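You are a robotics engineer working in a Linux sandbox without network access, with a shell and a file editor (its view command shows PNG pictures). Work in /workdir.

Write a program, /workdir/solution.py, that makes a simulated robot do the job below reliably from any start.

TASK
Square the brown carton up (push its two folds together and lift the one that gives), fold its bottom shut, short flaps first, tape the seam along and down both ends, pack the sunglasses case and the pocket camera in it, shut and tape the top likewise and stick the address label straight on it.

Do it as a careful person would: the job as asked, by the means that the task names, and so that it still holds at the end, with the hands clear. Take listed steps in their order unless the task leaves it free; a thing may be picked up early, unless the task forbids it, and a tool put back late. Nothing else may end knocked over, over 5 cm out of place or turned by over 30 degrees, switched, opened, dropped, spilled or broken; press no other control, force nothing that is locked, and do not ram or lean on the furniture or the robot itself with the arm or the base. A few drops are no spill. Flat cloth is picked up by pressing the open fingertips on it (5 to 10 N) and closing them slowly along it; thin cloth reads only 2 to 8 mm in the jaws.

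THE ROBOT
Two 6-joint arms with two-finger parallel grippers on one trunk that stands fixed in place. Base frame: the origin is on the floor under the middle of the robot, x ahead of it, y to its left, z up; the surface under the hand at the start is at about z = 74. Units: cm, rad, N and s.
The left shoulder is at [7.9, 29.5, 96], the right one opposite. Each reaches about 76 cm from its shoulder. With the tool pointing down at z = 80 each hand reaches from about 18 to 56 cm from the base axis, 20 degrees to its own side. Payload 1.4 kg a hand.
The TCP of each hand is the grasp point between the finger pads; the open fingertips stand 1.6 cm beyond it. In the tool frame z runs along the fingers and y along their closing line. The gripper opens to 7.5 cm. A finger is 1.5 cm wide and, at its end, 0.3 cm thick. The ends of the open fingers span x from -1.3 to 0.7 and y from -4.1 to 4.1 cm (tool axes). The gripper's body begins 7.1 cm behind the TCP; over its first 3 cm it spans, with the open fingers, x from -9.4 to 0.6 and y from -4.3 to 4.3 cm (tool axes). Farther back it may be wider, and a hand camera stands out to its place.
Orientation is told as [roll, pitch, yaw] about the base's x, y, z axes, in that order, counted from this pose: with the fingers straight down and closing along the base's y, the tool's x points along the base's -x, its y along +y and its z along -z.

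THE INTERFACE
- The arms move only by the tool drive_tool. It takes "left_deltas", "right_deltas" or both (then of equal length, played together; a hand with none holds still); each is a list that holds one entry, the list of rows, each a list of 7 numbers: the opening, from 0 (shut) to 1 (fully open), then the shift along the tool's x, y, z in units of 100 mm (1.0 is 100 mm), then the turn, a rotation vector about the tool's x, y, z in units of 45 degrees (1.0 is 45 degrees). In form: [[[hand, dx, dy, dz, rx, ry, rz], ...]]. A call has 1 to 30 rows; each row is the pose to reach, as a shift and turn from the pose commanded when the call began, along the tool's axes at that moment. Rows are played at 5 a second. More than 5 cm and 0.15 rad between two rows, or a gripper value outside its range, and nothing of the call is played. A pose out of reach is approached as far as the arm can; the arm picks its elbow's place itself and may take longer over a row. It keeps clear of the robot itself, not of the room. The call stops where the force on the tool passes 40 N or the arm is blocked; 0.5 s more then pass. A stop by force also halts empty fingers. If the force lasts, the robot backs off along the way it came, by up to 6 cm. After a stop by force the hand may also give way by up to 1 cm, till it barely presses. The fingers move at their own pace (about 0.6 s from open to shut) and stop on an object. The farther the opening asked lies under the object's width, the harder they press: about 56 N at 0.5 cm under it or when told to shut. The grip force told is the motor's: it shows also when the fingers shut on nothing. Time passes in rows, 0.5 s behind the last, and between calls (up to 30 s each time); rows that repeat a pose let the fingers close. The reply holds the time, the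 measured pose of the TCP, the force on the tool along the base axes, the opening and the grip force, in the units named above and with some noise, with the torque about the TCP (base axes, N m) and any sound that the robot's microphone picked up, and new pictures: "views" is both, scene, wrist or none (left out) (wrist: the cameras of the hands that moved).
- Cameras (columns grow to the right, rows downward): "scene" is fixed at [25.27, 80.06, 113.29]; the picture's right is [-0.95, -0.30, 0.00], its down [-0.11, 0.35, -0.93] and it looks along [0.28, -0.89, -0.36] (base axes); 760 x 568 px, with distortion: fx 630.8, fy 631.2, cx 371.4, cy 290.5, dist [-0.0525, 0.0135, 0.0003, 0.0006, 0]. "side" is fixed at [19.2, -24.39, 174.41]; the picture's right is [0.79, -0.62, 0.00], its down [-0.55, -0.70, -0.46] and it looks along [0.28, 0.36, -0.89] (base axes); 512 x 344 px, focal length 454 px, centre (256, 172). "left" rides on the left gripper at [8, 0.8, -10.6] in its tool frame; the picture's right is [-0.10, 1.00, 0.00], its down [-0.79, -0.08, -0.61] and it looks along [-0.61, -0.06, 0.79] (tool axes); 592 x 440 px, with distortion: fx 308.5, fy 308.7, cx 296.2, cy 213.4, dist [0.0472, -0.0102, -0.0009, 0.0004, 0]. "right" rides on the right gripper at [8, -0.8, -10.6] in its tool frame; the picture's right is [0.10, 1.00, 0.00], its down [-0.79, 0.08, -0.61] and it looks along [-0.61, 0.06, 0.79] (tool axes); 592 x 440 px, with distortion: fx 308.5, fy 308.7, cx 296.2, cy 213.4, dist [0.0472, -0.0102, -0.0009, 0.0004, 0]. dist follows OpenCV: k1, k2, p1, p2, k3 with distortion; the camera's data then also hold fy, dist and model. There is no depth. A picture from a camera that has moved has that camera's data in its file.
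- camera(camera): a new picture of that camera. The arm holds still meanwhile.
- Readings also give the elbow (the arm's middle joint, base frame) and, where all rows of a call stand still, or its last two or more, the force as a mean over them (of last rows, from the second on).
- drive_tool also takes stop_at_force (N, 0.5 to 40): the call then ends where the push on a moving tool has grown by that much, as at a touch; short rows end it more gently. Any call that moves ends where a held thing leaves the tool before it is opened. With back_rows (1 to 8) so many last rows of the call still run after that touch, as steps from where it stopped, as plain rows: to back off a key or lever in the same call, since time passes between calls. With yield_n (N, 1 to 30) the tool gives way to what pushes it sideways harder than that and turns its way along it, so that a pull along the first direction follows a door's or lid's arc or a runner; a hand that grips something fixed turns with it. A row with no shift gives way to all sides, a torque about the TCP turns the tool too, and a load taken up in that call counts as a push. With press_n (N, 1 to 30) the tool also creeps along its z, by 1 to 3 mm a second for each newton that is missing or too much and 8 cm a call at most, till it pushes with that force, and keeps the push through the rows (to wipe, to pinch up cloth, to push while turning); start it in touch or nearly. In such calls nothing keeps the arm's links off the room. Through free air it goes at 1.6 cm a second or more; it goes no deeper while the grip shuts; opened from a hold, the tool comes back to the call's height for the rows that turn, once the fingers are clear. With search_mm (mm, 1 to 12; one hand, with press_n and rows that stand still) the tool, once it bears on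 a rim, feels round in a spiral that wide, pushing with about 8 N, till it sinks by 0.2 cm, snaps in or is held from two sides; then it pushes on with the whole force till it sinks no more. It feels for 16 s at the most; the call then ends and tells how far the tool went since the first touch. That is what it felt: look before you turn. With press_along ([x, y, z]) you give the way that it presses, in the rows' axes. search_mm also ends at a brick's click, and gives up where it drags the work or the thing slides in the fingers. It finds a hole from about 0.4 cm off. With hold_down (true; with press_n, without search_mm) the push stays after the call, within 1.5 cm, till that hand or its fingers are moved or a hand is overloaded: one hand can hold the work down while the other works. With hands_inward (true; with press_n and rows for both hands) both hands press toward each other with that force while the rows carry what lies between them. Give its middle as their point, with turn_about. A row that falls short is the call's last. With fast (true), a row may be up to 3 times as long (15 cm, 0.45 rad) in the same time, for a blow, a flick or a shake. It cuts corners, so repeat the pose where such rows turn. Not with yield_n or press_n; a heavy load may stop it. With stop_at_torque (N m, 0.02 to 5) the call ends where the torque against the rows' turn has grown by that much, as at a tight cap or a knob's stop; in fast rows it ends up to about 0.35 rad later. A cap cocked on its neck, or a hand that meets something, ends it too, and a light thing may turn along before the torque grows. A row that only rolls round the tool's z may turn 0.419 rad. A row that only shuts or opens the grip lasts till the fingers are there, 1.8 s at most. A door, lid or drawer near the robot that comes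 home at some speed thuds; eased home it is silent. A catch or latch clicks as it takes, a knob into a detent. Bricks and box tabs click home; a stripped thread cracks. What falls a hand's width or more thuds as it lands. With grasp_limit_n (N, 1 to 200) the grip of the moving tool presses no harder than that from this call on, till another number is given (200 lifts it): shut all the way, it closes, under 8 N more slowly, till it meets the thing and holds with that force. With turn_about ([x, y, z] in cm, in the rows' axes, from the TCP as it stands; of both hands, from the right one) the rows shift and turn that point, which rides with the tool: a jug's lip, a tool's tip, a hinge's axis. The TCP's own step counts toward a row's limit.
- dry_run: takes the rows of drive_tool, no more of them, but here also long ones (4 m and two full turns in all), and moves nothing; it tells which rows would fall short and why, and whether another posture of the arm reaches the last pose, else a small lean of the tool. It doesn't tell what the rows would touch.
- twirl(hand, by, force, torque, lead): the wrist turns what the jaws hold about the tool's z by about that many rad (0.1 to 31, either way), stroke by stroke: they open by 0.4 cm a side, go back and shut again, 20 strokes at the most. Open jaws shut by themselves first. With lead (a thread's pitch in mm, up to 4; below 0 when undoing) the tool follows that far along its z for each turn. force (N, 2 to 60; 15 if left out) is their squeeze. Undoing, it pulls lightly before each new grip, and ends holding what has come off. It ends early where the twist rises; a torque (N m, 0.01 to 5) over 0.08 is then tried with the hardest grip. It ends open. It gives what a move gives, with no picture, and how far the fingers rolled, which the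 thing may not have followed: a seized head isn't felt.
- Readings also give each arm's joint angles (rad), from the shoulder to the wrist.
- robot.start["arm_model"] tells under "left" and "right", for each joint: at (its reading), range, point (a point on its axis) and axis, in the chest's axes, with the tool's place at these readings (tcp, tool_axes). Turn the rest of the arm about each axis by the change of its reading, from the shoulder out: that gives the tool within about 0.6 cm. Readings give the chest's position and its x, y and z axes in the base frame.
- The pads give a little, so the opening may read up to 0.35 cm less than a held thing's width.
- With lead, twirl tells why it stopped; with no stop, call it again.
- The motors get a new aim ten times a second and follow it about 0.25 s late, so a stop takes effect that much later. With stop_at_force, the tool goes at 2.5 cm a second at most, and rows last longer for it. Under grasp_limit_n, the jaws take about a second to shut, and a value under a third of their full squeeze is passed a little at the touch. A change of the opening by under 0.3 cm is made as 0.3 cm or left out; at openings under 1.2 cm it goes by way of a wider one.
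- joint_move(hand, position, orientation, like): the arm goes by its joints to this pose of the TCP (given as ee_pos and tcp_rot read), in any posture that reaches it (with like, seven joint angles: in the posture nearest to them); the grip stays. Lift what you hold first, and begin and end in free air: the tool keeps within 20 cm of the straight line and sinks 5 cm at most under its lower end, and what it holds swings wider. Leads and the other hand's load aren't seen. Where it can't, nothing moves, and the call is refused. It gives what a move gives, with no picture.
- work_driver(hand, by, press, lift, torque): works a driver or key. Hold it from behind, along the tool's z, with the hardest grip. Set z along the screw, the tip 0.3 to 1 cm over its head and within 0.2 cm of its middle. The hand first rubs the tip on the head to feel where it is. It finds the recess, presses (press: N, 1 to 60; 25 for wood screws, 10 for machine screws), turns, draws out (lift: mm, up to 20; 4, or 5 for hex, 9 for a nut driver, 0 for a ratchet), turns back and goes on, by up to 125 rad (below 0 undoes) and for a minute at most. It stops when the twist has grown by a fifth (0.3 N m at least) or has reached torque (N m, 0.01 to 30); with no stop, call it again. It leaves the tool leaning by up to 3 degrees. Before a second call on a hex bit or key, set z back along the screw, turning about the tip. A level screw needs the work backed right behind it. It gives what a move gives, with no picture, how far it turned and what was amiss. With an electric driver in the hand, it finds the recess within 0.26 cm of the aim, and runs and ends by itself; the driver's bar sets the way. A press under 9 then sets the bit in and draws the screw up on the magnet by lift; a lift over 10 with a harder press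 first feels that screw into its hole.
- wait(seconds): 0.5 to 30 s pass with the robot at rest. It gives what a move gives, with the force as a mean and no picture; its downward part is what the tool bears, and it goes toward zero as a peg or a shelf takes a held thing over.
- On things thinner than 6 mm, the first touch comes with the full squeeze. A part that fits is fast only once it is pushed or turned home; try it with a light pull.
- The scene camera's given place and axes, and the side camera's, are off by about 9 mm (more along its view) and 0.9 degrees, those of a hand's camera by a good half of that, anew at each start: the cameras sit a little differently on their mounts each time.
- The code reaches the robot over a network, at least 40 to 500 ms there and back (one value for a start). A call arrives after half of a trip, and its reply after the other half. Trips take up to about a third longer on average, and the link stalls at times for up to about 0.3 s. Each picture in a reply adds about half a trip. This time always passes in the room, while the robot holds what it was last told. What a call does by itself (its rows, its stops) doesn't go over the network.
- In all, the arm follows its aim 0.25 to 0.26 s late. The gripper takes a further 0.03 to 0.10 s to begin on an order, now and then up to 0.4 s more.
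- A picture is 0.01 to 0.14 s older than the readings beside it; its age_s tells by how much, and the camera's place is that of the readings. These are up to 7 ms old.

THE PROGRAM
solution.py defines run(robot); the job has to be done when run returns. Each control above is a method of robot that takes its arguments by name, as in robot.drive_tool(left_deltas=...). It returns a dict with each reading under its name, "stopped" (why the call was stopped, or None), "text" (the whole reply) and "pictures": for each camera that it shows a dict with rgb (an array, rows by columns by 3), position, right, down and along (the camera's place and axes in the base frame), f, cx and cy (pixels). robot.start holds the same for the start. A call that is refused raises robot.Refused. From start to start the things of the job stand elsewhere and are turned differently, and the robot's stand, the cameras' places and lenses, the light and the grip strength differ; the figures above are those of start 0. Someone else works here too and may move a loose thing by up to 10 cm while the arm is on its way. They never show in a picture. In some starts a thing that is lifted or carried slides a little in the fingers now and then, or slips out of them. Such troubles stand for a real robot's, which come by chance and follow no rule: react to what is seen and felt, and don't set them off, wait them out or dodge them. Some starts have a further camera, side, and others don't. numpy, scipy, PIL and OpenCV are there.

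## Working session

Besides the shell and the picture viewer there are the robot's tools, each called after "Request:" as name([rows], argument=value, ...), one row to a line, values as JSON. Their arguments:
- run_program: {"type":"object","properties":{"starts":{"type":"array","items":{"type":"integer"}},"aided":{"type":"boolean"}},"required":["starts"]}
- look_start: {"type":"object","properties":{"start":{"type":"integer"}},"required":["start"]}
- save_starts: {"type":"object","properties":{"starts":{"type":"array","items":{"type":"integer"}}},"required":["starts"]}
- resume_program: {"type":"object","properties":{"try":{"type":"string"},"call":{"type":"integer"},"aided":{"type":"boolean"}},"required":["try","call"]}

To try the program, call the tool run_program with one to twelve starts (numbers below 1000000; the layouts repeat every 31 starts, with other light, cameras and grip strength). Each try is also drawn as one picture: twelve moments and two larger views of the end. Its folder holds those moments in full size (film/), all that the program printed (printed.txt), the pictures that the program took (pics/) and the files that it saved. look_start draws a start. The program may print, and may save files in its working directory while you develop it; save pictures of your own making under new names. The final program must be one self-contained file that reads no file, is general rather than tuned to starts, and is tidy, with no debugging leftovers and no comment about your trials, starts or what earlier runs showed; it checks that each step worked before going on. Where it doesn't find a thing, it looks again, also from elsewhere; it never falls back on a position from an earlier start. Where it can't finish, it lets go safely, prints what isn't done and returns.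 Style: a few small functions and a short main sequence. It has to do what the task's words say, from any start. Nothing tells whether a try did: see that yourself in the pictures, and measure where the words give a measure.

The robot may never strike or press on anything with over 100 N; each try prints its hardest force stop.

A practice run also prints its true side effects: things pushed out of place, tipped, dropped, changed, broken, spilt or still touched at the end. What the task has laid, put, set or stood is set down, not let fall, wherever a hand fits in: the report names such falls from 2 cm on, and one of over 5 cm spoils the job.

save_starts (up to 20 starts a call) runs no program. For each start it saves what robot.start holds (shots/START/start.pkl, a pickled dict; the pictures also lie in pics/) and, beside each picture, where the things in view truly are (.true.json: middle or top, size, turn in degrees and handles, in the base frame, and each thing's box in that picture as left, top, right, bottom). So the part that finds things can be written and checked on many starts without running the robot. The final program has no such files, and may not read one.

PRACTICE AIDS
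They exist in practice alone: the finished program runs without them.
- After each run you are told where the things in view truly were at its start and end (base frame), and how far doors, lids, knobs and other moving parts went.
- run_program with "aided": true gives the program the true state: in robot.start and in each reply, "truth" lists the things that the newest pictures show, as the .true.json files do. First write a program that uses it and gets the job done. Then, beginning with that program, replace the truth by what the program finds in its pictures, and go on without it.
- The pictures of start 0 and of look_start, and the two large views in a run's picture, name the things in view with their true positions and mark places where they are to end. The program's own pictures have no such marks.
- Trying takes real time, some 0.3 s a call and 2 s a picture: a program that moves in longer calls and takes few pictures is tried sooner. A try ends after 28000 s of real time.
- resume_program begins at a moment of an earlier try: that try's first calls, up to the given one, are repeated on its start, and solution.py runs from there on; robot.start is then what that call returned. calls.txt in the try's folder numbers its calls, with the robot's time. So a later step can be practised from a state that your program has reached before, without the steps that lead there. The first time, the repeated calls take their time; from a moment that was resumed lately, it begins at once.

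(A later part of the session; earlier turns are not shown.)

```bash
cd /workdir; dev/o | cut -c1-190
```

```text
/workdir/runs/040_start15
spots [36. 0. 74.] [36. 0. 74.]
[21] push 0 7 33.33 L[42.3 20.5 74.1]e[-0. 0.1 -0. ] R[40.8 -12.8 74.8]e[-0.1 -0.7 -0.2] C[42.9,10.6,74.2]y-94t0 lw=2
[22] push 13 8 33.3 L[42.3 20.5 74.1]e[-0. 0.1 -0. ] R[40.6 -12.6 76.9]e[0.1 -0.5 0.3] C[42.9,10.6,74.8]y-94t3 lw=2
[23] push 13 14 32.94 L[42.3 20.3 74.1]e[0. 0.3 -0.1] R[40.6 -12.5 77. ]e[-0. -0.6 0.2] C[42.9,10.7,74.8]y-94t3 lw=2
[24] push 13 20 32.45 L[42.3 20.1 74.1]e[0. 0.5 -0.1] R[40.6 -12.1 77.1]e[-0. -1. 0.1] C[42.9,10.6,74.2]y-94t0 lw=11
[25] push 20 13 32.69 L[42.3 20.4 74.1]e[0. 0.2 -0. ] R[40.9 -12. 78.5]e[-0.2 -0.6 0.2] C[42.9,10.6,74.2]y-93t0 lw=17
[26] push 28 11 32.51 L[42.3 20.4 74.1]e[-0. 0.2 -0. ] R[40.8 -11.6 79.9]e[-0.1 -0.3 0.5] C[42.9,10.6,74.2]y-94t0 lw=23
[27] push 40 7 32.08 L[42.3 20.5 74. ]e[0. 0.1 -0. ] R[40.8 -10.5 82.1]e[-0. 0.1 0.6] C[42.9,10.5,74.2]y-94t0 lw=34
[28] push 52 6 32.4 L[42.3 20.4 74. ]e[-0.1 -2.8 -0. ] R[40.4 -10.4 84.1]e[0.3 -1. 0.6] C[42.8,10.4,75.0]y-94t5 lw=31
[29] push 70 4 32.67 L[42.4 18.9 74. ]e[-0.4 -5.3 -0. ] R[40.3 -11.5 85.9]e[0.4 -0.2 0.8] C[42.8,9.1,75.8]y-95t9 lw=28
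[30] push 85 3 32.13 L[42.4 16.6 74. ]e[-0.6 -7. -0. ] R[40.3 -12.9 86.6]e[0.4 0.6 0.8] C[42.8,6.7,75.5]y-95t8 lw=35
[30] open L[42.4 16.6 74. ]e[-0.6 -7. -0. ] R[40.3 -12.9 86.6]e[0.4 0.6 0.8] C[42.8,6.7,75.5]y-95t8 lw=35
[31] STOP stopped in row 5 (left hand): the force on the tool passed its limit at 40 N (the readings are from after the stop); the commanded pose is now the measured one []
[32] crease 100 L[42.7 16.5 74.1]e[-0.1 -0.4 -0. ] R[41.1 -1.4 88.3]e[-0.3 -0.5 -1.6] C[42.9,6.1,74.3]y-96t1 lw=99
[33] crease 112 L[42.8 16.9 74.1]e[-0.3 -0.7 -0. ] R[41.3 1.2 86.5]e[-0.3 -0.6 -0.4] C[42.7,3.1,75.0]y-96t5 lw=127
[34] crease 125 L[42.8 16.9 74.1]e[-0.3 -0.8 -0. ] R[41.3 1.8 85.5]e[-0.2 1.4 -0.7] C[42.6,2.3,75.3]y-96t7 lw=135
[35] crease 135 L[42.9 17.2 74. ]e[-0.3 -1.1 0. ] R[41.4 2.2 85.4]e[-0.2 2.6 -1.9] C[42.8,2.6,75.3]y-96t7 lw=135
[36] crease 138 L[42.9 17.3 74.1]e[-0.3 -1.1 0. ] R[41.4 2.4 85.3]e[-0.1 3. -2.3] C[42.8,2.7,75.3]y-96t7 lw=135
[37] STOP stopped in row 5 (left hand): the force on the tool passed its limit at 40 N (the readings are from after the stop); the commanded pose is now the measured one []
[40] == square_up C[43.8,10.2,74.2]y-97t0 lw=90
[43] at flap R[34.7 11.2 88.5]e[0.1 0.1 0.1] C[43.8,10.2,74.2]y-97t0 lw=90
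[44] pinched R[34.9 11.2 91.9]e[-0.1 0.1 0.2]w0.3 C[42.2,10.5,75.0]y-98t6 bbf=-10 ftf=3 lw=89
[45] upright R[43.1 -0.2 96.7]e[0.1 0.2 0.4]w0.3 C[28.2,1.0,88.3]y-93t91 bbf=-2 ftf=1 lw=87
[50] == stand_up C[28.5,1.0,86.1]y-92t90 bbf=-1 ftf=1 lw=86
[54] pinched right 28 R[34.5 9.7 95.6]e[-0. -0.3 -0.1]w1.43 C[28.4,-0.5,86.1]y-91t90 bbf=-1 ftf=1 lbf=2 lw=86
[55] bent R[34.7 6.5 94.2]e[-0.3 -0.2 -0.9]w0.3 C[28.8,0.0,86.7]y-92t91 bbf=-1 ftf=1 lbf=59 lw=87
[64] pinched left 28 L[34. -10. 95.7]e[0.1 0.2 -0.1]w1.81 C[28.5,0.1,86.1]y-91t90 bbf=-1 ftf=1 lbf=28 lw=86
[65] bent L[34.3 -6.9 93.7]e[-0.2 0.1 -0.4]w0.3 C[28.2,-1.0,86.4]y-87t90 bbf=-1 ftf=1 lbf=28 lw=87
[73] short 20 L[34.6 6.9 96.8]e[0.2 0.8 -0.2] R[35.5 -8.9 96.7]e[0.2 -0.7 -0.2] C[28.1,-1.1,86.1]y-87t90 bbf=-1 ftf=1 lbf=28 lw=88
[74] short 40 L[34.5 5.6 95.5]e[0.4 0.3 0.2] R[35.3 -7.5 95.8]e[0.3 -0.4 -0.1] C[28.1,-1.1,86.1]y-87t90 bbf=-1 ftf=1 lbf=39 lw=88
[75] short 60 L[34.6 4.4 94.2]e[0.4 0.4 0.1] R[35.5 -6.4 94.6]e[0.1 -0.4 -0.3] C[28.1,-1.1,86.1]y-87t90 bbf=-1 btf=1 ftf=1 lbf=56 lw=88
[76] short 80 L[34.8 3.8 92.7]e[0.2 0.4 -0.1] R[35.7 -5.7 93.2]e[-0.1 -0.4 -0.6] C[28.3,-1.1,86.1]y-87t90 bbf=-1 btf=2 lbf=74 lw=88
[77] short 100 L[35. 4.1 90.5]e[-0. 0.1 0.4] R[35.7 -5.8 91.1]e[-0.2 -0.4 -0.2] C[28.2,-1.1,86.1]y-87t90 bbf=-1 btf=2 lbf=99 lw=88
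[78] short 115 L[35.2 4.9 89.2]e[-0.2 -0.5 0.5] R[35.8 -6.9 89.6]e[-0.2 0.5 0. ] C[28.2,-1.1,86.1]y-87t90 bbf=-1 btf=2 lbf=119 lw=88
[79] short 130 L[34.8 5.7 87.9]e[0.1 -0.7 0.6] R[35.6 -7.7 88.2]e[-0. 0.8 0.3] C[28.2,-1.1,86.1]y-87t90 bbf=-1 btf=1 lbf=139 lw=88
[80] short 140 L[34.9 6. 87.5]e[-0. -0.6 0.4] R[35.7 -7.7 88.1]e[-0.1 0.3 -0.3] C[28.3,-1.1,86.1]y-87t90 bbf=-1 btf=2 ftf=-1 lbf=146 lw=88
[81] pressed L[34.9 6.2 87.4]e[0. -0.8 0.5] R[35.6 -7.9 88. ]e[-0. 0.4 -0.1] C[28.4,-1.1,86.1]y-87t90 bbf=-1 btf=2 ftf=-1 lbf=146 lw=88
[86] == fold_short_flaps C[27.9,-1.1,86.1]y-88t90 bbf=-1 btf=1 lbf=84 lw=87
[95] == turn_for_taping C[31.4,5.8,86.1]y-134t90 bbf=-2 btf=1 lbf=84 lw=87
[98] long 5 L[31.5 5.1 97.6]e[-0.3 0.4 -0.6] R[40.6 -4.2 96.8]e[0.7 -0.2 0.3] C[31.2,6.0,86.1]y-135t90 bbf=6 btf=1 fbf=9 lbf=84 lw=88
[99] long 20 L[32.5 4.1 97.2]e[-0.3 0.4 -0.4] R[40.1 -3.4 96.7]e[0.2 -0. 0.1] C[31.1,6.1,86.1]y-136t90 bbf=14 fbf=22 ftf=1 lbf=85 lw=89
[100] long 35 L[33.4 3.2 96.2]e[-0.2 0.3 0.2] R[39.1 -2.1 96.4]e[0.2 -0.3 -0.1] C[30.8,6.4,86.1]y-136t90 bbf=26 fbf=39 ftf=5 lbf=86 lw=90
[101] long 50 L[34.2 2.5 94.9]e[0.4 0.7 0.5] R[38. -1.4 95.6]e[-0.1 -0.7 -0.1] C[30.8,6.5,86.1]y-136t90 bbf=42 fbf=56 ftf=5 lbf=88 lw=89
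[102] long 65 L[35. 2.3 93.3]e[1.1 1. 1. ] R[37.1 -1.5 94.6]e[-0.6 -0.7 -0.4] C[30.8,6.5,86.1]y-136t90 bbf=54 fbf=73 ftf=5 lbf=89 lw=87
[103] long 80 L[37.4 4.3 91.6]e[-0.4 -0.9 1.3] R[36.4 -2.1 93.3]e[-0.8 -0.2 -0.4] C[30.8,6.5,86.1]y-136t90 bbf=70 fbf=90 ftf=5 lbf=90 lw=87
[104] long 90 L[38. 3.6 91.5]e[-0.9 -0.3 0.4] R[35.7 -2.8 92. ]e[-0.3 0.7 -0. ] C[30.8,6.5,86.1]y-136t90 bbf=90 fbf=90 ftf=4 lbf=90 lw=87
[105] pressed L[37.5 3.2 91.3]e[-0.4 0. 0.4] R[35.3 -2.7 91.8]e[0.1 0.6 -0.1] C[30.8,6.5,86.1]y-136t90 bbf=90 fbf=90 ftf=4 lbf=90 lw=87
[110] == fold_long_flaps C[30.6,6.4,86.1]y-137t90 bbf=50 fbf=52 ftf=1 lbf=87 lw=91
```

```bash
cd /workdir && ls src dev
```

```text
dev:
col.py
dry
e1.py
e2.py
e3.py
e4.py
e5.py
e6.py
e7.py
e8.py
harness.py
kin.py
lib0.py
mk
mock
mont.py
o
out.txt
reach.py
t1.py
t2.py
t3.py
t4.py
t5.py
t6.py
viz.py
x1.py
x2.py

src:
a_core.py
b_things.py
c_steps.py
```

```bash
cd /workdir && cat src/a_core.py
```

```text
"""Make up the brown carton, pack it, tape it shut and label it.

Units are cm, degrees and N, in the robot's base frame.
"""
import itertools
from typing import NamedTuple

import cv2
import numpy as np
from scipy.spatial.transform import Rotation

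X, Y, Z = np.eye(3)
ZERO = np.zeros(3)
TABLE = 74.0


class Trouble(Exception):
    """A step did not work and could not be put right."""


# ---------------------------------------------------------------- geometry

def vec(*parts):
    return np.array(parts, float)


def norm(v):
    return float(np.linalg.norm(v))


def unit(v):
    return np.asarray(v, float) / norm(v)


def cosd(angle):
    return np.cos(np.radians(angle))


def sind(angle):
    return np.sin(np.radians(angle))


def wrap(angle, period=360):
    return (angle + period / 2) % period - period / 2


def heading(v):
    return float(np.degrees(np.arctan2(v[1], v[0])))


def turn(axis, angle):
    x, y, z = axis
    K = np.array([[0, -z, y], [z, 0, -x], [-y, x, 0]])
    return np.eye(3) + sind(angle) * K + (1 - cosd(angle)) * K @ K


def rotvec(R):
    return Rotation.from_matrix(R).as_rotvec()


def matrix(rotation_vector):
    return Rotation.from_rotvec(rotation_vector).as_matrix()


class Frame(NamedTuple):
    """Where a thing is: a point of it and its axes."""
    p: np.ndarray
    R: np.ndarray

    def at(self, x=0.0, y=0.0, z=0.0):
        return self.p + self.R @ vec(x, y, z)

    def local(self, points):
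        return (points - self.p) @ self.R

    def moved(self, x=0.0, y=0.0, z=0.0):
        return Frame(self.at(x, y, z), self.R)

    @property
    def yaw(self):
        return heading(self.R[:, 0])


def level(x, y, z, yaw):
    return Frame(vec(x, y, z), turn(Z, yaw))


# ---------------------------------------------------------------- the arms

DOWN = np.diag([-1.0, 1.0, -1.0])
FINGERTIP, WRIST = vec(0, 0, 1.6), vec(-4.4, 0, -16.6)
UPPER_ARM, FOREARM, WRIST_LINK = 26.4, 25.23, 7.4
JOINT_LOW, JOINT_HIGH = vec(-140, -88, -20, -74.2, -88, -118), vec(140, 118, 161, 101.8, 88, 118)
JOINT_STIFFNESS = vec(140, 140, 140, 17.5, 17.5, 17.5)    # N cm per degree
WIDE = 7.5
DECK = (level(0, 0, 77, 0), vec(16, 60, 10))    # what the arms stand on


class Way(NamedTuple):
    """A pose for a hand's working point, with the jaws' opening and the force to push with."""
    p: np.ndarray
    R: np.ndarray
    grip: float = None
    push: np.ndarray = ZERO

    def shifted(self, by):
        return self._replace(p=self.p + by)

    def jaws(self, grip):
        return self._replace(grip=grip)

    def pushing(self, push):
        return self._replace(push=push)


def tool(azimuth, lean, roll=0.0):
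    """Tool axes with the fingers leaning from straight down to point toward an azimuth."""
    return turn(Z, azimuth) @ turn(Y, -lean) @ turn(Z, roll) @ DOWN


def shoulder(side):
    return vec(6, 30 * side, 96)


def arm_joints(side, tcp, R):
    """Joint angles for a pose, and by about how many degrees it lies within the arm's range."""
    wrist = tcp + R @ WRIST - shoulder(side)
    swing = heading(wrist)
    M = turn(Z, -swing) @ R @ DOWN
    pitch, roll = heading((M[2, 2], M[0, 2])), heading((M[1, 1], M[1, 0]))
    lean = -np.degrees(np.arcsin(np.clip(M[1, 2], -1, 1)))
    out, up = norm(wrist[:2]) - 2 + WRIST_LINK * sind(pitch), wrist[2] + WRIST_LINK * cosd(pitch)
    span = np.hypot(out, up)
    elbow = np.degrees(np.arccos(np.clip((span ** 2 - UPPER_ARM ** 2 - FOREARM ** 2) / (2 * UPPER_ARM * FOREARM), -1, 1)))
    lift = heading((up, out)) - heading((UPPER_ARM + FOREARM * cosd(elbow), FOREARM * sind(elbow)))
    q = vec(swing, lift, elbow, pitch + 180 - lift - elbow, lean, roll)
    return q, min((q - JOINT_LOW).min(), (JOINT_HIGH - q).min(), 4 * (UPPER_ARM + FOREARM - span))


def arm_chain(side, q):
    """The pose for joint angles, with a point on each joint's axis and the axes."""
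    A = turn(Z, q[0])
    points = [shoulder(side), shoulder(side) + 2 * A[:, 0]]
    for length, slope in zip((UPPER_ARM, FOREARM, WRIST_LINK), np.cumsum(q[1:4])):
        points.append(points[-1] + length * A @ turn(Y, slope)[:, 2])
    B = A @ turn(Y, q[1:4].sum() - 180)
    C = B @ turn(X, q[4])
    R = C @ turn(Z, q[5]) @ DOWN
    axes = [Z, A[:, 1], A[:, 1], A[:, 1], B[:, 0], C[:, 2]]
    return points[-1] - R @ WRIST, R, np.array(points + points[-1:]), np.array(axes)


def beads(start, end, radius, count):
    return np.column_stack([np.linspace(start, end, count), np.full(count, radius)])


def hand_beads(side, opening):
    """Balls (x, y, z, radius in tool axes) that fill the gripper, its camera and the wrist."""
    parts = [beads((-4.4, 0, -10), (-4.4, 0, -19), 3.0, 4), beads((1, 0, -10), (8, 0, -11), 1.0, 4),
             [(8.4, 0.8 * side, -11.2, 1.8)], beads((-8, 0, -7.2), (-0.8, 0, -7.2), 1.4, 4)]
    for s in (-1, 1):
        plate, finger = s * max(3.1, opening / 2 + 1.3), s * (opening / 2 + 0.2)
        parts += [beads((-8, plate, -7.2), (-0.8, plate, -7.2), 1.4, 4),
                  beads((-0.3, finger, 0), (-0.5, finger + 0.5 * s, -5), 0.6, 4),
                  beads((-1.9, finger, 0), (-8.4, finger + 0.5 * s, -5.5), 0.6, 6)]
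    return np.vstack(parts)


def clearance(balls, blocks):
    """The least distance from balls to blocks, each a frame and its half sizes."""
    least = np.inf
    for frame, half in blocks:
        d = np.abs(frame.local(balls[:, :3])) - half
        least = min(least, (np.linalg.norm(d.clip(0), axis=1) + d.max(1).clip(None, 0) - balls[:, 3]).min())
    return least


class Hand:
    """One arm: what it reads, what it was last told, and the point of it that does the work."""

    def __init__(self, rig, name, side):
        self.rig, self.name, self.side = rig, name, side
        self.point, self.load, self.load_at = FINGERTIP, 0.0, ZERO
        self.way, self.aside = Way(ZERO, DOWN, WIDE), False
        self.read(rig.robot.start)
        self.resync()

    def read(self, reply):
        self.tcp = np.array(reply[self.name + "_ee_pos"], float)
        self.R = Rotation.from_euler("xyz", reply[self.name + "_tcp_rot"]).as_matrix() @ DOWN
        self.opening = reply[self.name + "_gripper_width"]

    @property
    def p(self):
        return self.tcp + self.R @ self.point

    def resync(self):
        """After a stop the robot counts from where the hand is."""
        self.sent, self.bias = (self.tcp, self.R), ZERO
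        self.way = Way(self.p, self.R, self.way.grip)

    def work_with(self, point=FINGERTIP, load=0.0, load_at=ZERO):
        """From now on ways are for this point (tool axes), and the arm bears this load."""
        self.way = self.way.shifted(self.way.R @ (point - self.point))
        self.point, self.load, self.load_at = point, load, load_at

    def joints(self, way):
        return arm_joints(self.side, way.p - way.R @ self.point, way.R)

    def balls(self, way):
        balls = hand_beads(self.side, way.grip or 0.0)
        return np.column_stack([(balls[:, :3] - self.point) @ way.R.T + way.p, balls[:, 3]])

    def ease(self, ways, blocks=()):
        """1 if the ways are well in reach and clear of the blocks, under 0 if they are not at all."""
        return min(1.0, *(min(self.joints(w)[1] / 10, clearance(self.balls(w), blocks)) for w in ways))

    def command(self, way):
        """The pose to ask for, so that the soft joints come to rest at the way and push as it says."""
        q = self.joints(way)[0]
        tcp, R, points, axes = arm_chain(self.side, q)
        torque = np.cross(axes, tcp + R @ self.point - points) @ way.push
        torque += np.cross(axes, tcp + R @ self.load_at - points) @ Z * self.load
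        bent, bent_R = arm_chain(self.side, q + torque / JOINT_STIFFNESS)[:2]
        return way.p - way.R @ self.point + bent - tcp + self.bias, bent_R @ R.T @ way.R

    def between(self, a, b, share, by_joints):
        if by_joints:
            tcp, R = arm_chain(self.side, (1 - share) * self.joints(a)[0] + share * self.joints(b)[0])[:2]
            return Way(tcp + R @ self.point, R, b.grip)
        R = a.R @ matrix(share * rotvec(a.R.T @ b.R))
        return Way(a.p + share * (b.p - a.p), R, b.grip, a.push + share * (b.push - a.push))

    def rows_needed(self, a, b, step, by_joints):
        poses = [self.command(self.between(a, b, share, by_joints)) for share in np.linspace(0, 1, 5)]
        rates = [max(norm(p - p0) / step, norm(rotvec(R0.T @ R)) / 0.13) for (p0, R0), (p, R) in zip(poses, poses[1:])]
        return max(1, int(np.ceil(4 * max(rates))))

    def miss(self):
        """By how much the hand is off its way, leaving out the direction it pushes in."""
        miss = self.way.p - self.p
        if self.way.push.any():
            miss = miss - unit(self.way.push) * (miss @ unit(self.way.push))
        return miss

    def move(self, *ways, **options):
        return self.rig.move({self: list(ways)}, **options)

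    def settle(self, way, **options):
        return self.rig.settle({self: way}, **options)

    def set_jaws(self, grip, **options):
        return self.move(self.way.jaws(grip), hold=2, **options)


class Rig:
    """Both arms, moved along ways."""

    def __init__(self, robot):
        self.robot, self.heard = robot, ""
        self.left, self.right = self.hands = Hand(self, "left", 1), Hand(self, "right", -1)

    def call(self, name, **arguments):
        reply = getattr(self.robot, name)(**arguments)
        self.heard += f" {reply.get('heard') or ''}"
        if "left_ee_pos" in reply:
            for hand in self.hands:
                hand.read(reply)
        return reply

    def move(self, plans, step=3.5, hold=0, steer=0.0, by_joints=False, **options):
        """Play each hand's ways together. With steer, that share of the miss is made up for from then on."""
        plans = {hand: [ways] if isinstance(ways, Way) else ways for hand, ways in plans.items()}
        rows = {hand: [] for hand in plans}
        for k in range(max(map(len, plans.values()))):
            goals = {hand: ways[min(k, len(ways) - 1)] for hand, ways in plans.items()}
            goals = {hand: way.jaws(hand.way.grip) if way.grip is None else way for hand, way in goals.items()}
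            count = max(hand.rows_needed(hand.way, goal, step, by_joints) for hand, goal in goals.items())
            for hand, goal in goals.items():
                rows[hand] += [hand.between(hand.way, goal, (i + 1) / count, by_joints) for i in range(count)]
                hand.way = goal
        went = self.play({hand: ways + ways[-1:] * hold for hand, ways in rows.items()}, options)
        for hand in plans:
            hand.bias = np.clip(hand.bias + steer * hand.miss(), -3, 3)
        return went

    def play(self, rows, options):
        rows = {hand: self.within_limits(hand, ways) for hand, ways in rows.items()}
        length = max(map(len, rows.values()))
        for first in range(0, length, 30):
            deltas = {}
            for hand, poses in rows.items():
                part = (poses + poses[-1:] * length)[first:min(first + 30, length)]
                p0, R0 = hand.sent
                deltas[hand.name + "_deltas"] = [[[float(grip / WIDE), *(R0.T @ (p - p0) / 10).tolist(),
                                                   *(rotvec(R0.T @ R) * 4 / np.pi).tolist()] for p, R, grip in part]]
                hand.sent = part[-1][:2]
            reply = self.call("drive_tool", **deltas, **options)
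            if reply["stopped"] or "out of reach" in reply["text"]:
                for hand in rows:
                    hand.resync()
                return False
        return True

    @staticmethod
    def within_limits(hand, ways):
        """The poses to send for these ways, with more put in where a step would be too long."""
        poses, (p0, R0) = [], hand.sent
        for way in ways:
            p, R = hand.command(way)
            swing = rotvec(R0.T @ R)
            count = int(max(norm(p - p0) / 4.8, norm(swing) / 0.145)) + 1
            poses += [(p0 + (p - p0) * i / count, R0 @ matrix(swing * i / count), way.grip) for i in range(1, count + 1)]
            p0, R0 = p, R
        return poses

    def settle(self, goals, within=0.2, tries=3, **options):
        """Go to the ways and correct until the readings agree with them."""
        for _ in range(tries):
            if not self.move(goals, hold=1, steer=0.8, **options):
                return False
            if all(norm(hand.miss()) < within for hand in goals):
                break
        return True

    def travel(self, plans):
        """A long way through free air."""
        for hand in plans:
            hand.bias = ZERO
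        if not self.move(plans, by_joints=True):
            raise Trouble("an arm was stopped on its way")


def easiest(options, ease):
    """The first of the options that is easy enough, or else the easiest."""
    best, best_ease = None, -np.inf
    for option in options:
        value = ease(*option)
        if value > best_ease:
            best, best_ease = option, value
        if value >= 1:
            break
    return best
```

```bash
cd /workdir && cat src/b_things.py src/c_steps.py
```

```text
# ---------------------------------------------------------------- the things

LONG, SHORT, HIGH, FLAP, BOARD = 20.0, 14.0, 10.1, 7.0, 0.35    # the carton
TAPING_YAW = -42.0


# ---------------------------------------------------------------- making up the carton

def rest_way(hand, swing=-40):
    """Where a hand waits: swung in, with its camera on the work, or swung out of the other's way."""
    azimuth = swing * hand.side
    return Way(shoulder(hand.side) + turn(Z, azimuth) @ vec(24, 0, 11), tool(azimuth, 30), WIDE)


def resting(hand):
    return norm(hand.way.p - rest_way(hand).p) < 1


def above(hand, way, height):
    """A way raised to a height, and leaning outward as far as the arm's reach needs there."""
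    way = way.shifted(max(0, height - way.p[2]) * Z).pushing(ZERO)
    axis = np.cross(unit((way.p - shoulder(hand.side)) * (1, 1, 0)), Z)
    options = [(way._replace(R=turn(axis, angle) @ way.R),) for angle in range(0, 70, 5)]
    return easiest(options, lambda raised: hand.ease([raised]))[0]


def withdraw(job, *hands, height=103):
    job.rig.move({hand: above(hand, hand.way, height) for hand in hands})
    job.rig.travel({hand: rest_way(hand) for hand in job.rig.hands if hand in hands or hand.aside})
    for hand in job.rig.hands:
        hand.aside = False


def approach(job, goals, height=103):
    """Bring hands over their goals and down to them, a resting hand making room."""
    plans = {hand: above(hand, way, height) for hand, way in goals.items()}
    for hand in job.rig.hands:
        hand.aside = hand not in goals and (hand.aside or resting(hand))
        if hand.aside:
            plans[hand] = rest_way(hand, 15)
    job.rig.travel(plans)
    job.rig.move(goals, hold=1, steer=0.8)


def fold_ways(job, flat):
    """Each hand's shut fingertips on the table at its fold, leaning so as to clear what stands beside it."""
    def way(hand, x, lean, out):
        fold = LONG / 2 if hand.side > 0 else -LONG / 2 - SHORT
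        return Way(flat.at(x, fold), flat.R @ turn(Y, -out) @ turn(X, -hand.side * lean) @ DOWN, 0)

    def best(hand, x):
        def ease(lean, out):
            low = way(hand, x, lean, out)
            high = low.shifted(flat.R @ vec(0, 2, 14)) if hand.side < 0 else low
            return hand.ease([low.shifted(0.7 * hand.side * flat.R[:, 1]), high], job.blocks())
        option = easiest([(lean, out) for lean in (19, 14) for out in (10, 20, 30, 38)], ease)
        return ease(*option), way(hand, x, *option)
    places = (-1, -3, 1, -4.5, 3, -7, -9)
    left, right = ({x: best(hand, x) for x in places} for hand in job.rig.hands)
    pairs = [(a, b) for b in places[:5] for a in places if abs(a - b) <= 4.5]
    a, b = easiest(sorted(pairs, key=lambda pair: abs(pair[0] - pair[1])), lambda a, b: min(left[a][0], right[b][0]))
    return {job.rig.left: left[a][1], job.rig.right: right[b][1]}


def meet_folds(job, flat, height):
    """Feel for the table, then close in on the folds with the right fingertip level with its crease."""
    rig, left, right = job.rig, job.rig.left, job.rig.right
    across, ways = flat.R[:, 1], fold_ways(job, flat)
    beside = {hand: way.shifted(0.9 * hand.side * across) for hand, way in ways.items()}
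    approach(job, {hand: way.shifted(2.5 * Z) for hand, way in beside.items()}, 92)
    rig.move({hand: way.shifted(-0.9 * Z) for hand, way in beside.items()}, step=1, hold=2)
    ways = {hand: way.shifted((hand.p[2] - TABLE) * Z) for hand, way in ways.items()}
    for ahead in (-0.9, -0.6, -0.3, 0, 0.3):
        rig.move({left: ways[left].shifted(-ahead * across).pushing(-2 * across - 4 * Z),
                  right: ways[right].shifted(ahead * across + height * Z).pushing(across)}, step=0.4, hold=1)
        right.bias = right.bias + 0.9 * right.miss()
    return ways[left]._replace(p=left.p), ways[right]._replace(p=right.p)


def open_fold(job, flat, height, force):
    """Push the folds together and lift the right one. Tells "open", "locked" or "slipped"."""
    rig, left, right = job.rig, job.rig.left, job.rig.right
    low, fold = meet_folds(job, flat, height)

    def push(angle, newtons, slide=0.0):
        top = fold.shifted(flat.R @ vec(0, 13.3 - 13.3 * cosd(angle) - slide, 13.3 * max(0, sind(angle) - 0.035)))
        foot = low.shifted(-slide * flat.R[:, 1])
        line = newtons * unit(top.p - foot.p)
        rig.move({left: foot.pushing(line * (1, 1, 0) - 4 * Z), right: top.pushing(-line)}, step=0.5, hold=1)
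        job.note("push", angle, newtons, norm(left.p - right.p))
        return norm(left.p - right.p)
    span = push(0, 7)
    outcome = "slipped"
    if span > norm(low.p - fold.p) - 2.5 and all(push(13, newtons) > span - 3 for newtons in (8, 14, force)):
        push(20, 13), push(28, 11)
        outcome = "open" if push(40, 7) < span - 1.0 else "locked"
    if outcome == "open":
        for angle, newtons, slide in ((52, 6, 3), (70, 4, 7), (85, 3, 11)):
            push(angle, newtons, slide)
    else:
        push(4, 3)
        rig.move({hand: hand.way.pushing(ZERO).shifted(3 * Z + 0.5 * hand.side * flat.R[:, 1]) for hand in rig.hands})
        withdraw(job, left, right)
    return outcome


def crease_walls(job, flat):
    """Bend the opened walls past square, so that they spring back to it."""
    rig, left, right = job.rig, job.rig.left, job.rig.right
    tube = flat.moved(y=flat.local(left.p)[1] - LONG / 2 - 0.3)
    x = tube.local(right.p)[0]
    feet = [(Way(left.way.p + 0.3 * Z, flat.R @ turn(Y, -out) @ turn(X, -48) @ DOWN, 0, flat.R @ vec(0, -3, -3)),) for out in (0, 10, 20)]
    foot, = easiest(feet, lambda way: left.ease([way]))
    R = turn(flat.R[:, 0], 12) @ right.way.R

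    def wall(angle, force):
        slope = turn(X, -angle)
        return Way(tube.at(x, -LONG / 2, BOARD) + tube.R @ slope @ vec(0, -12.5, -0.4), R, 0, force * tube.R @ slope @ Z)
    left.move(foot)
    for angle in (100, 112, 125, 135):
        right.move(wall(angle, 4), step=1, hold=1, steer=0.5)
        job.note("crease", angle)
    right.move(wall(138, 6), hold=10)
    job.note("crease", 138)
    rig.move({right: [wall(120, 0), wall(100, 0), wall(80, 0).shifted(tube.R @ vec(0, -1.5, 2))],
              left: [foot, foot, foot.pushing(ZERO).shifted(tube.R @ vec(0, 3, 2))]}, step=1.5)
    left.move(above(left, left.way.shifted(tube.R @ vec(0, 2, 0)), 88))
    withdraw(job, left, right)
    return tube


def square_up(job):
    height, force = 0.5, 20
    for _ in range(6):
        flat = job.find_flat()
        outcome = open_fold(job, flat, height, force)
        job.note(outcome)
        if outcome == "open":
            job.carton = crease_walls(job, flat)
            return
        height, force = (height + 0.2, min(force + 2, 24)) if outcome == "locked" else (height - 0.25, force)
    raise Trouble("the carton's fold did not give")


def flap_grip(spot, lean, along=0.0, tilt=90.0):
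    """The far long flap of an upright carton (tilt 90), or the upper one of a lying carton (0), in the jaws."""
    R = spot.R @ turn(Y, tilt - 90)
    return Way(spot.p + R @ vec(SHORT / 2 + BOARD / 2, along, HIGH / 2 + FLAP - 3), R @ tool(90, lean))


def stand_up(job, foot):
    """Take the lying carton by its upper flap and stand it on the work spot. foot: its lower end's length."""
    hand, tube = job.rig.right, job.find_lying()
    middle = tube.moved(z=SHORT / 2 + BOARD)

    def path(lean, along, first):
        ways = [flap_grip(middle, lean, along, 0)._replace(R=flap_grip(middle, lean, along, first).R)]
        for tilt in np.linspace(first, 90, 5):
            share = (tilt - first) / (90 - first)
            x, y, _ = tube.p + share * (job.spot - tube.p)
            z = TABLE + (HIGH / 2 + foot) * sind(tilt) + (SHORT / 2 + BOARD) * cosd(tilt) + 2 * min(1, 4 * share)
            ways.append(flap_grip(level(x, y, z, (1 - share) * tube.yaw), lean, along, tilt))
        ways[1] = ways[1]._replace(p=ways[0].p + 3.5 * Z)
        return [ways[0].shifted(-5 * ways[0].R[:, 2])] + ways
    options = [(lean, along, first) for first in (15, 25, 35) for lean in (40, 30, 50, 60) for along in (0, -3, 3)]
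    before, start, lifted, *ways = path(*easiest(options, lambda *option: hand.ease(path(*option), [DECK])))
    approach(job, {hand: before.jaws(5.5)})
    hand.move(start, step=2, hold=1)
    job.note("at flap")
    hand.move(start.jaws(1.8), lifted.jaws(0), step=1, hold=3, grasp_limit_n=25)
    job.note("pinched")
    hand.move(*ways, step=2.5, hold=1, steer=0.8)
    job.note("upright")
    hand.move(ways[-1].shifted(-2.3 * Z), step=1, hold=1)
    hand.set_jaws(3)
    hand.move(hand.way.shifted(-5 * hand.way.R[:, 2]))
    withdraw(job, hand)
    job.carton = level(*job.spot[:2], TABLE + foot + HIGH, 0)


def bend_short_flap(job, end):
    """Pinch a short flap and bend it in between the long ones, which keeps the carton square."""
    box = job.find_upright()

    def way(angle, reach, lean, out):
        hinge = box.at(0, end * LONG / 2)
        return Way(hinge + box.R @ turn(X, end * angle) @ vec(-1.5, 0, reach), box.R @ turn(X, end * lean) @ tool(0, out))

    def path(out):
        return [way(*w, out) for w in ((0, 10, 22), (0, 4.5, 15), (12, 4.5, 15), (30, 4.5, 30), (45, 4.5, 45), (62, 4.5, 62), (35, 4.5, 35), (33, 11, 33))]
    hands = job.rig.hands[::-end]
    hand, out = easiest([(hand, out) for out in (28, 20, 36, 10) for hand in hands], lambda hand, out: hand.ease(path(out)))
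    over, down, pinch, *bend, back, free = path(out)
    approach(job, {hand: over.jaws(4.5)})
    hand.move(down, step=2, hold=1)
    hand.move(pinch.jaws(0), hold=3, grasp_limit_n=20)
    job.note("pinched", hand.name, out)
    hand.move(*bend, hold=1)
    job.note("bent")
    hand.move(back)
    hand.set_jaws(3)
    hand.move(free)
    withdraw(job, hand)


def on_flap(hinge, inward, angle, reach, force, gap=0.6):
    """The point on the outer face of a flap that is folded by an angle, and a push against it there."""
    along, outward = cosd(angle) * Z + sind(angle) * inward, sind(angle) * Z - cosd(angle) * inward
    return hinge + reach * along + gap * outward, -force * outward


def fold_short_flaps(job):
    for end in (1, -1):
        bend_short_flap(job, end)
    rig, box = job.rig, job.find_upright()

    def ways(angle, reach, force, gap=0.6, lean=None):
        plans = {}
        for hand in rig.hands:
            p, push = on_flap(box.at(0, hand.side * LONG / 2), -hand.side * box.R[:, 1], angle, reach, force, gap)
            plans[hand] = Way(p, box.R @ tool(-90 * hand.side, lean or 48 - angle / 10), 4.5, push)
        return plans
    approach(job, ways(10, 5.5, 0, 3.5))
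    for angle, reach in ((20, 5.5), (40, 5.5), (60, 5.2), (80, 5), (100, 4.8), (115, 4.8), (130, 4.8), (140, 4.8)):
        rig.move(ways(angle, reach, 2.5 + angle / 50), step=1, steer=0.3)
        job.note("short", angle)
    rig.move(ways(140, 4.8, 9), step=0.8, hold=4)
    job.note("pressed")
    for plans in (ways(100, 4.8, 0, lean=34), ways(45, 4.8, 0, 2, 34), ways(10, 9, 0, 2, 34)):
        rig.move(plans, step=1.5)
    withdraw(job, *rig.hands)


def turn_for_taping(job):
    """Drag the carton round by a long flap until the seam runs between the two arms."""
    hand, box = job.rig.right, job.find_upright()
    goal = level(*job.tape_spot[:2], box.p[2], TAPING_YAW)

    def path(lean):
        start, end = (flap_grip(frame.moved(z=-HIGH / 2), lean, -2) for frame in (box, goal))
        return [start.shifted(5 * Z), start, end.shifted(0.2 * Z), end.shifted(5 * Z)]
    over, start, end, free = path(*easiest([(35,), (45,), (55,)], lambda lean: hand.ease(path(lean))))
    approach(job, {hand: over.jaws(5)})
    hand.move(start, step=2, hold=1)
    hand.set_jaws(0, grasp_limit_n=20)
    hand.move(end, step=2, hold=1)
    hand.set_jaws(3.5)
    hand.move(free)
    withdraw(job, hand)
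    job.carton = goal


def fold_long_flaps(job):
    rig, box = job.rig, job.find_upright()
    axes = {rig.left: box.R @ tool(0, 50), rig.right: box.R @ tool(125, 50, -20)}

    def ways(angle, reach, force, gap=0.6):
        plans = {}
        for hand in rig.hands:
            hinge = box.at(-hand.side * SHORT / 2, hand.side * np.interp(angle, (40, 75), (0, 2.5)), BOARD / 2)
            p, push = on_flap(hinge, hand.side * box.R[:, 0], angle, reach, force, gap)
            plans[hand] = Way(p, axes[hand], 0, push)
        return plans
    approach(job, ways(0, 5.7, 0, 3.5))
    for angle in (5, 20, 35, 50, 65, 80, 90):
        rig.move(ways(angle, 5.7, min(8, 3 + angle / 8)), step=1, steer=0.6)
        job.note("long", angle)
    rig.move(ways(92, 5.7, 12), step=0.8, hold=4)
    job.note("pressed")
    for plans in (ways(70, 5.7, 2), ways(50, 6, 0, 1), ways(40, 8, 0, 3)):
        rig.move(plans, step=1.5)
    withdraw(job, *rig.hands)
```

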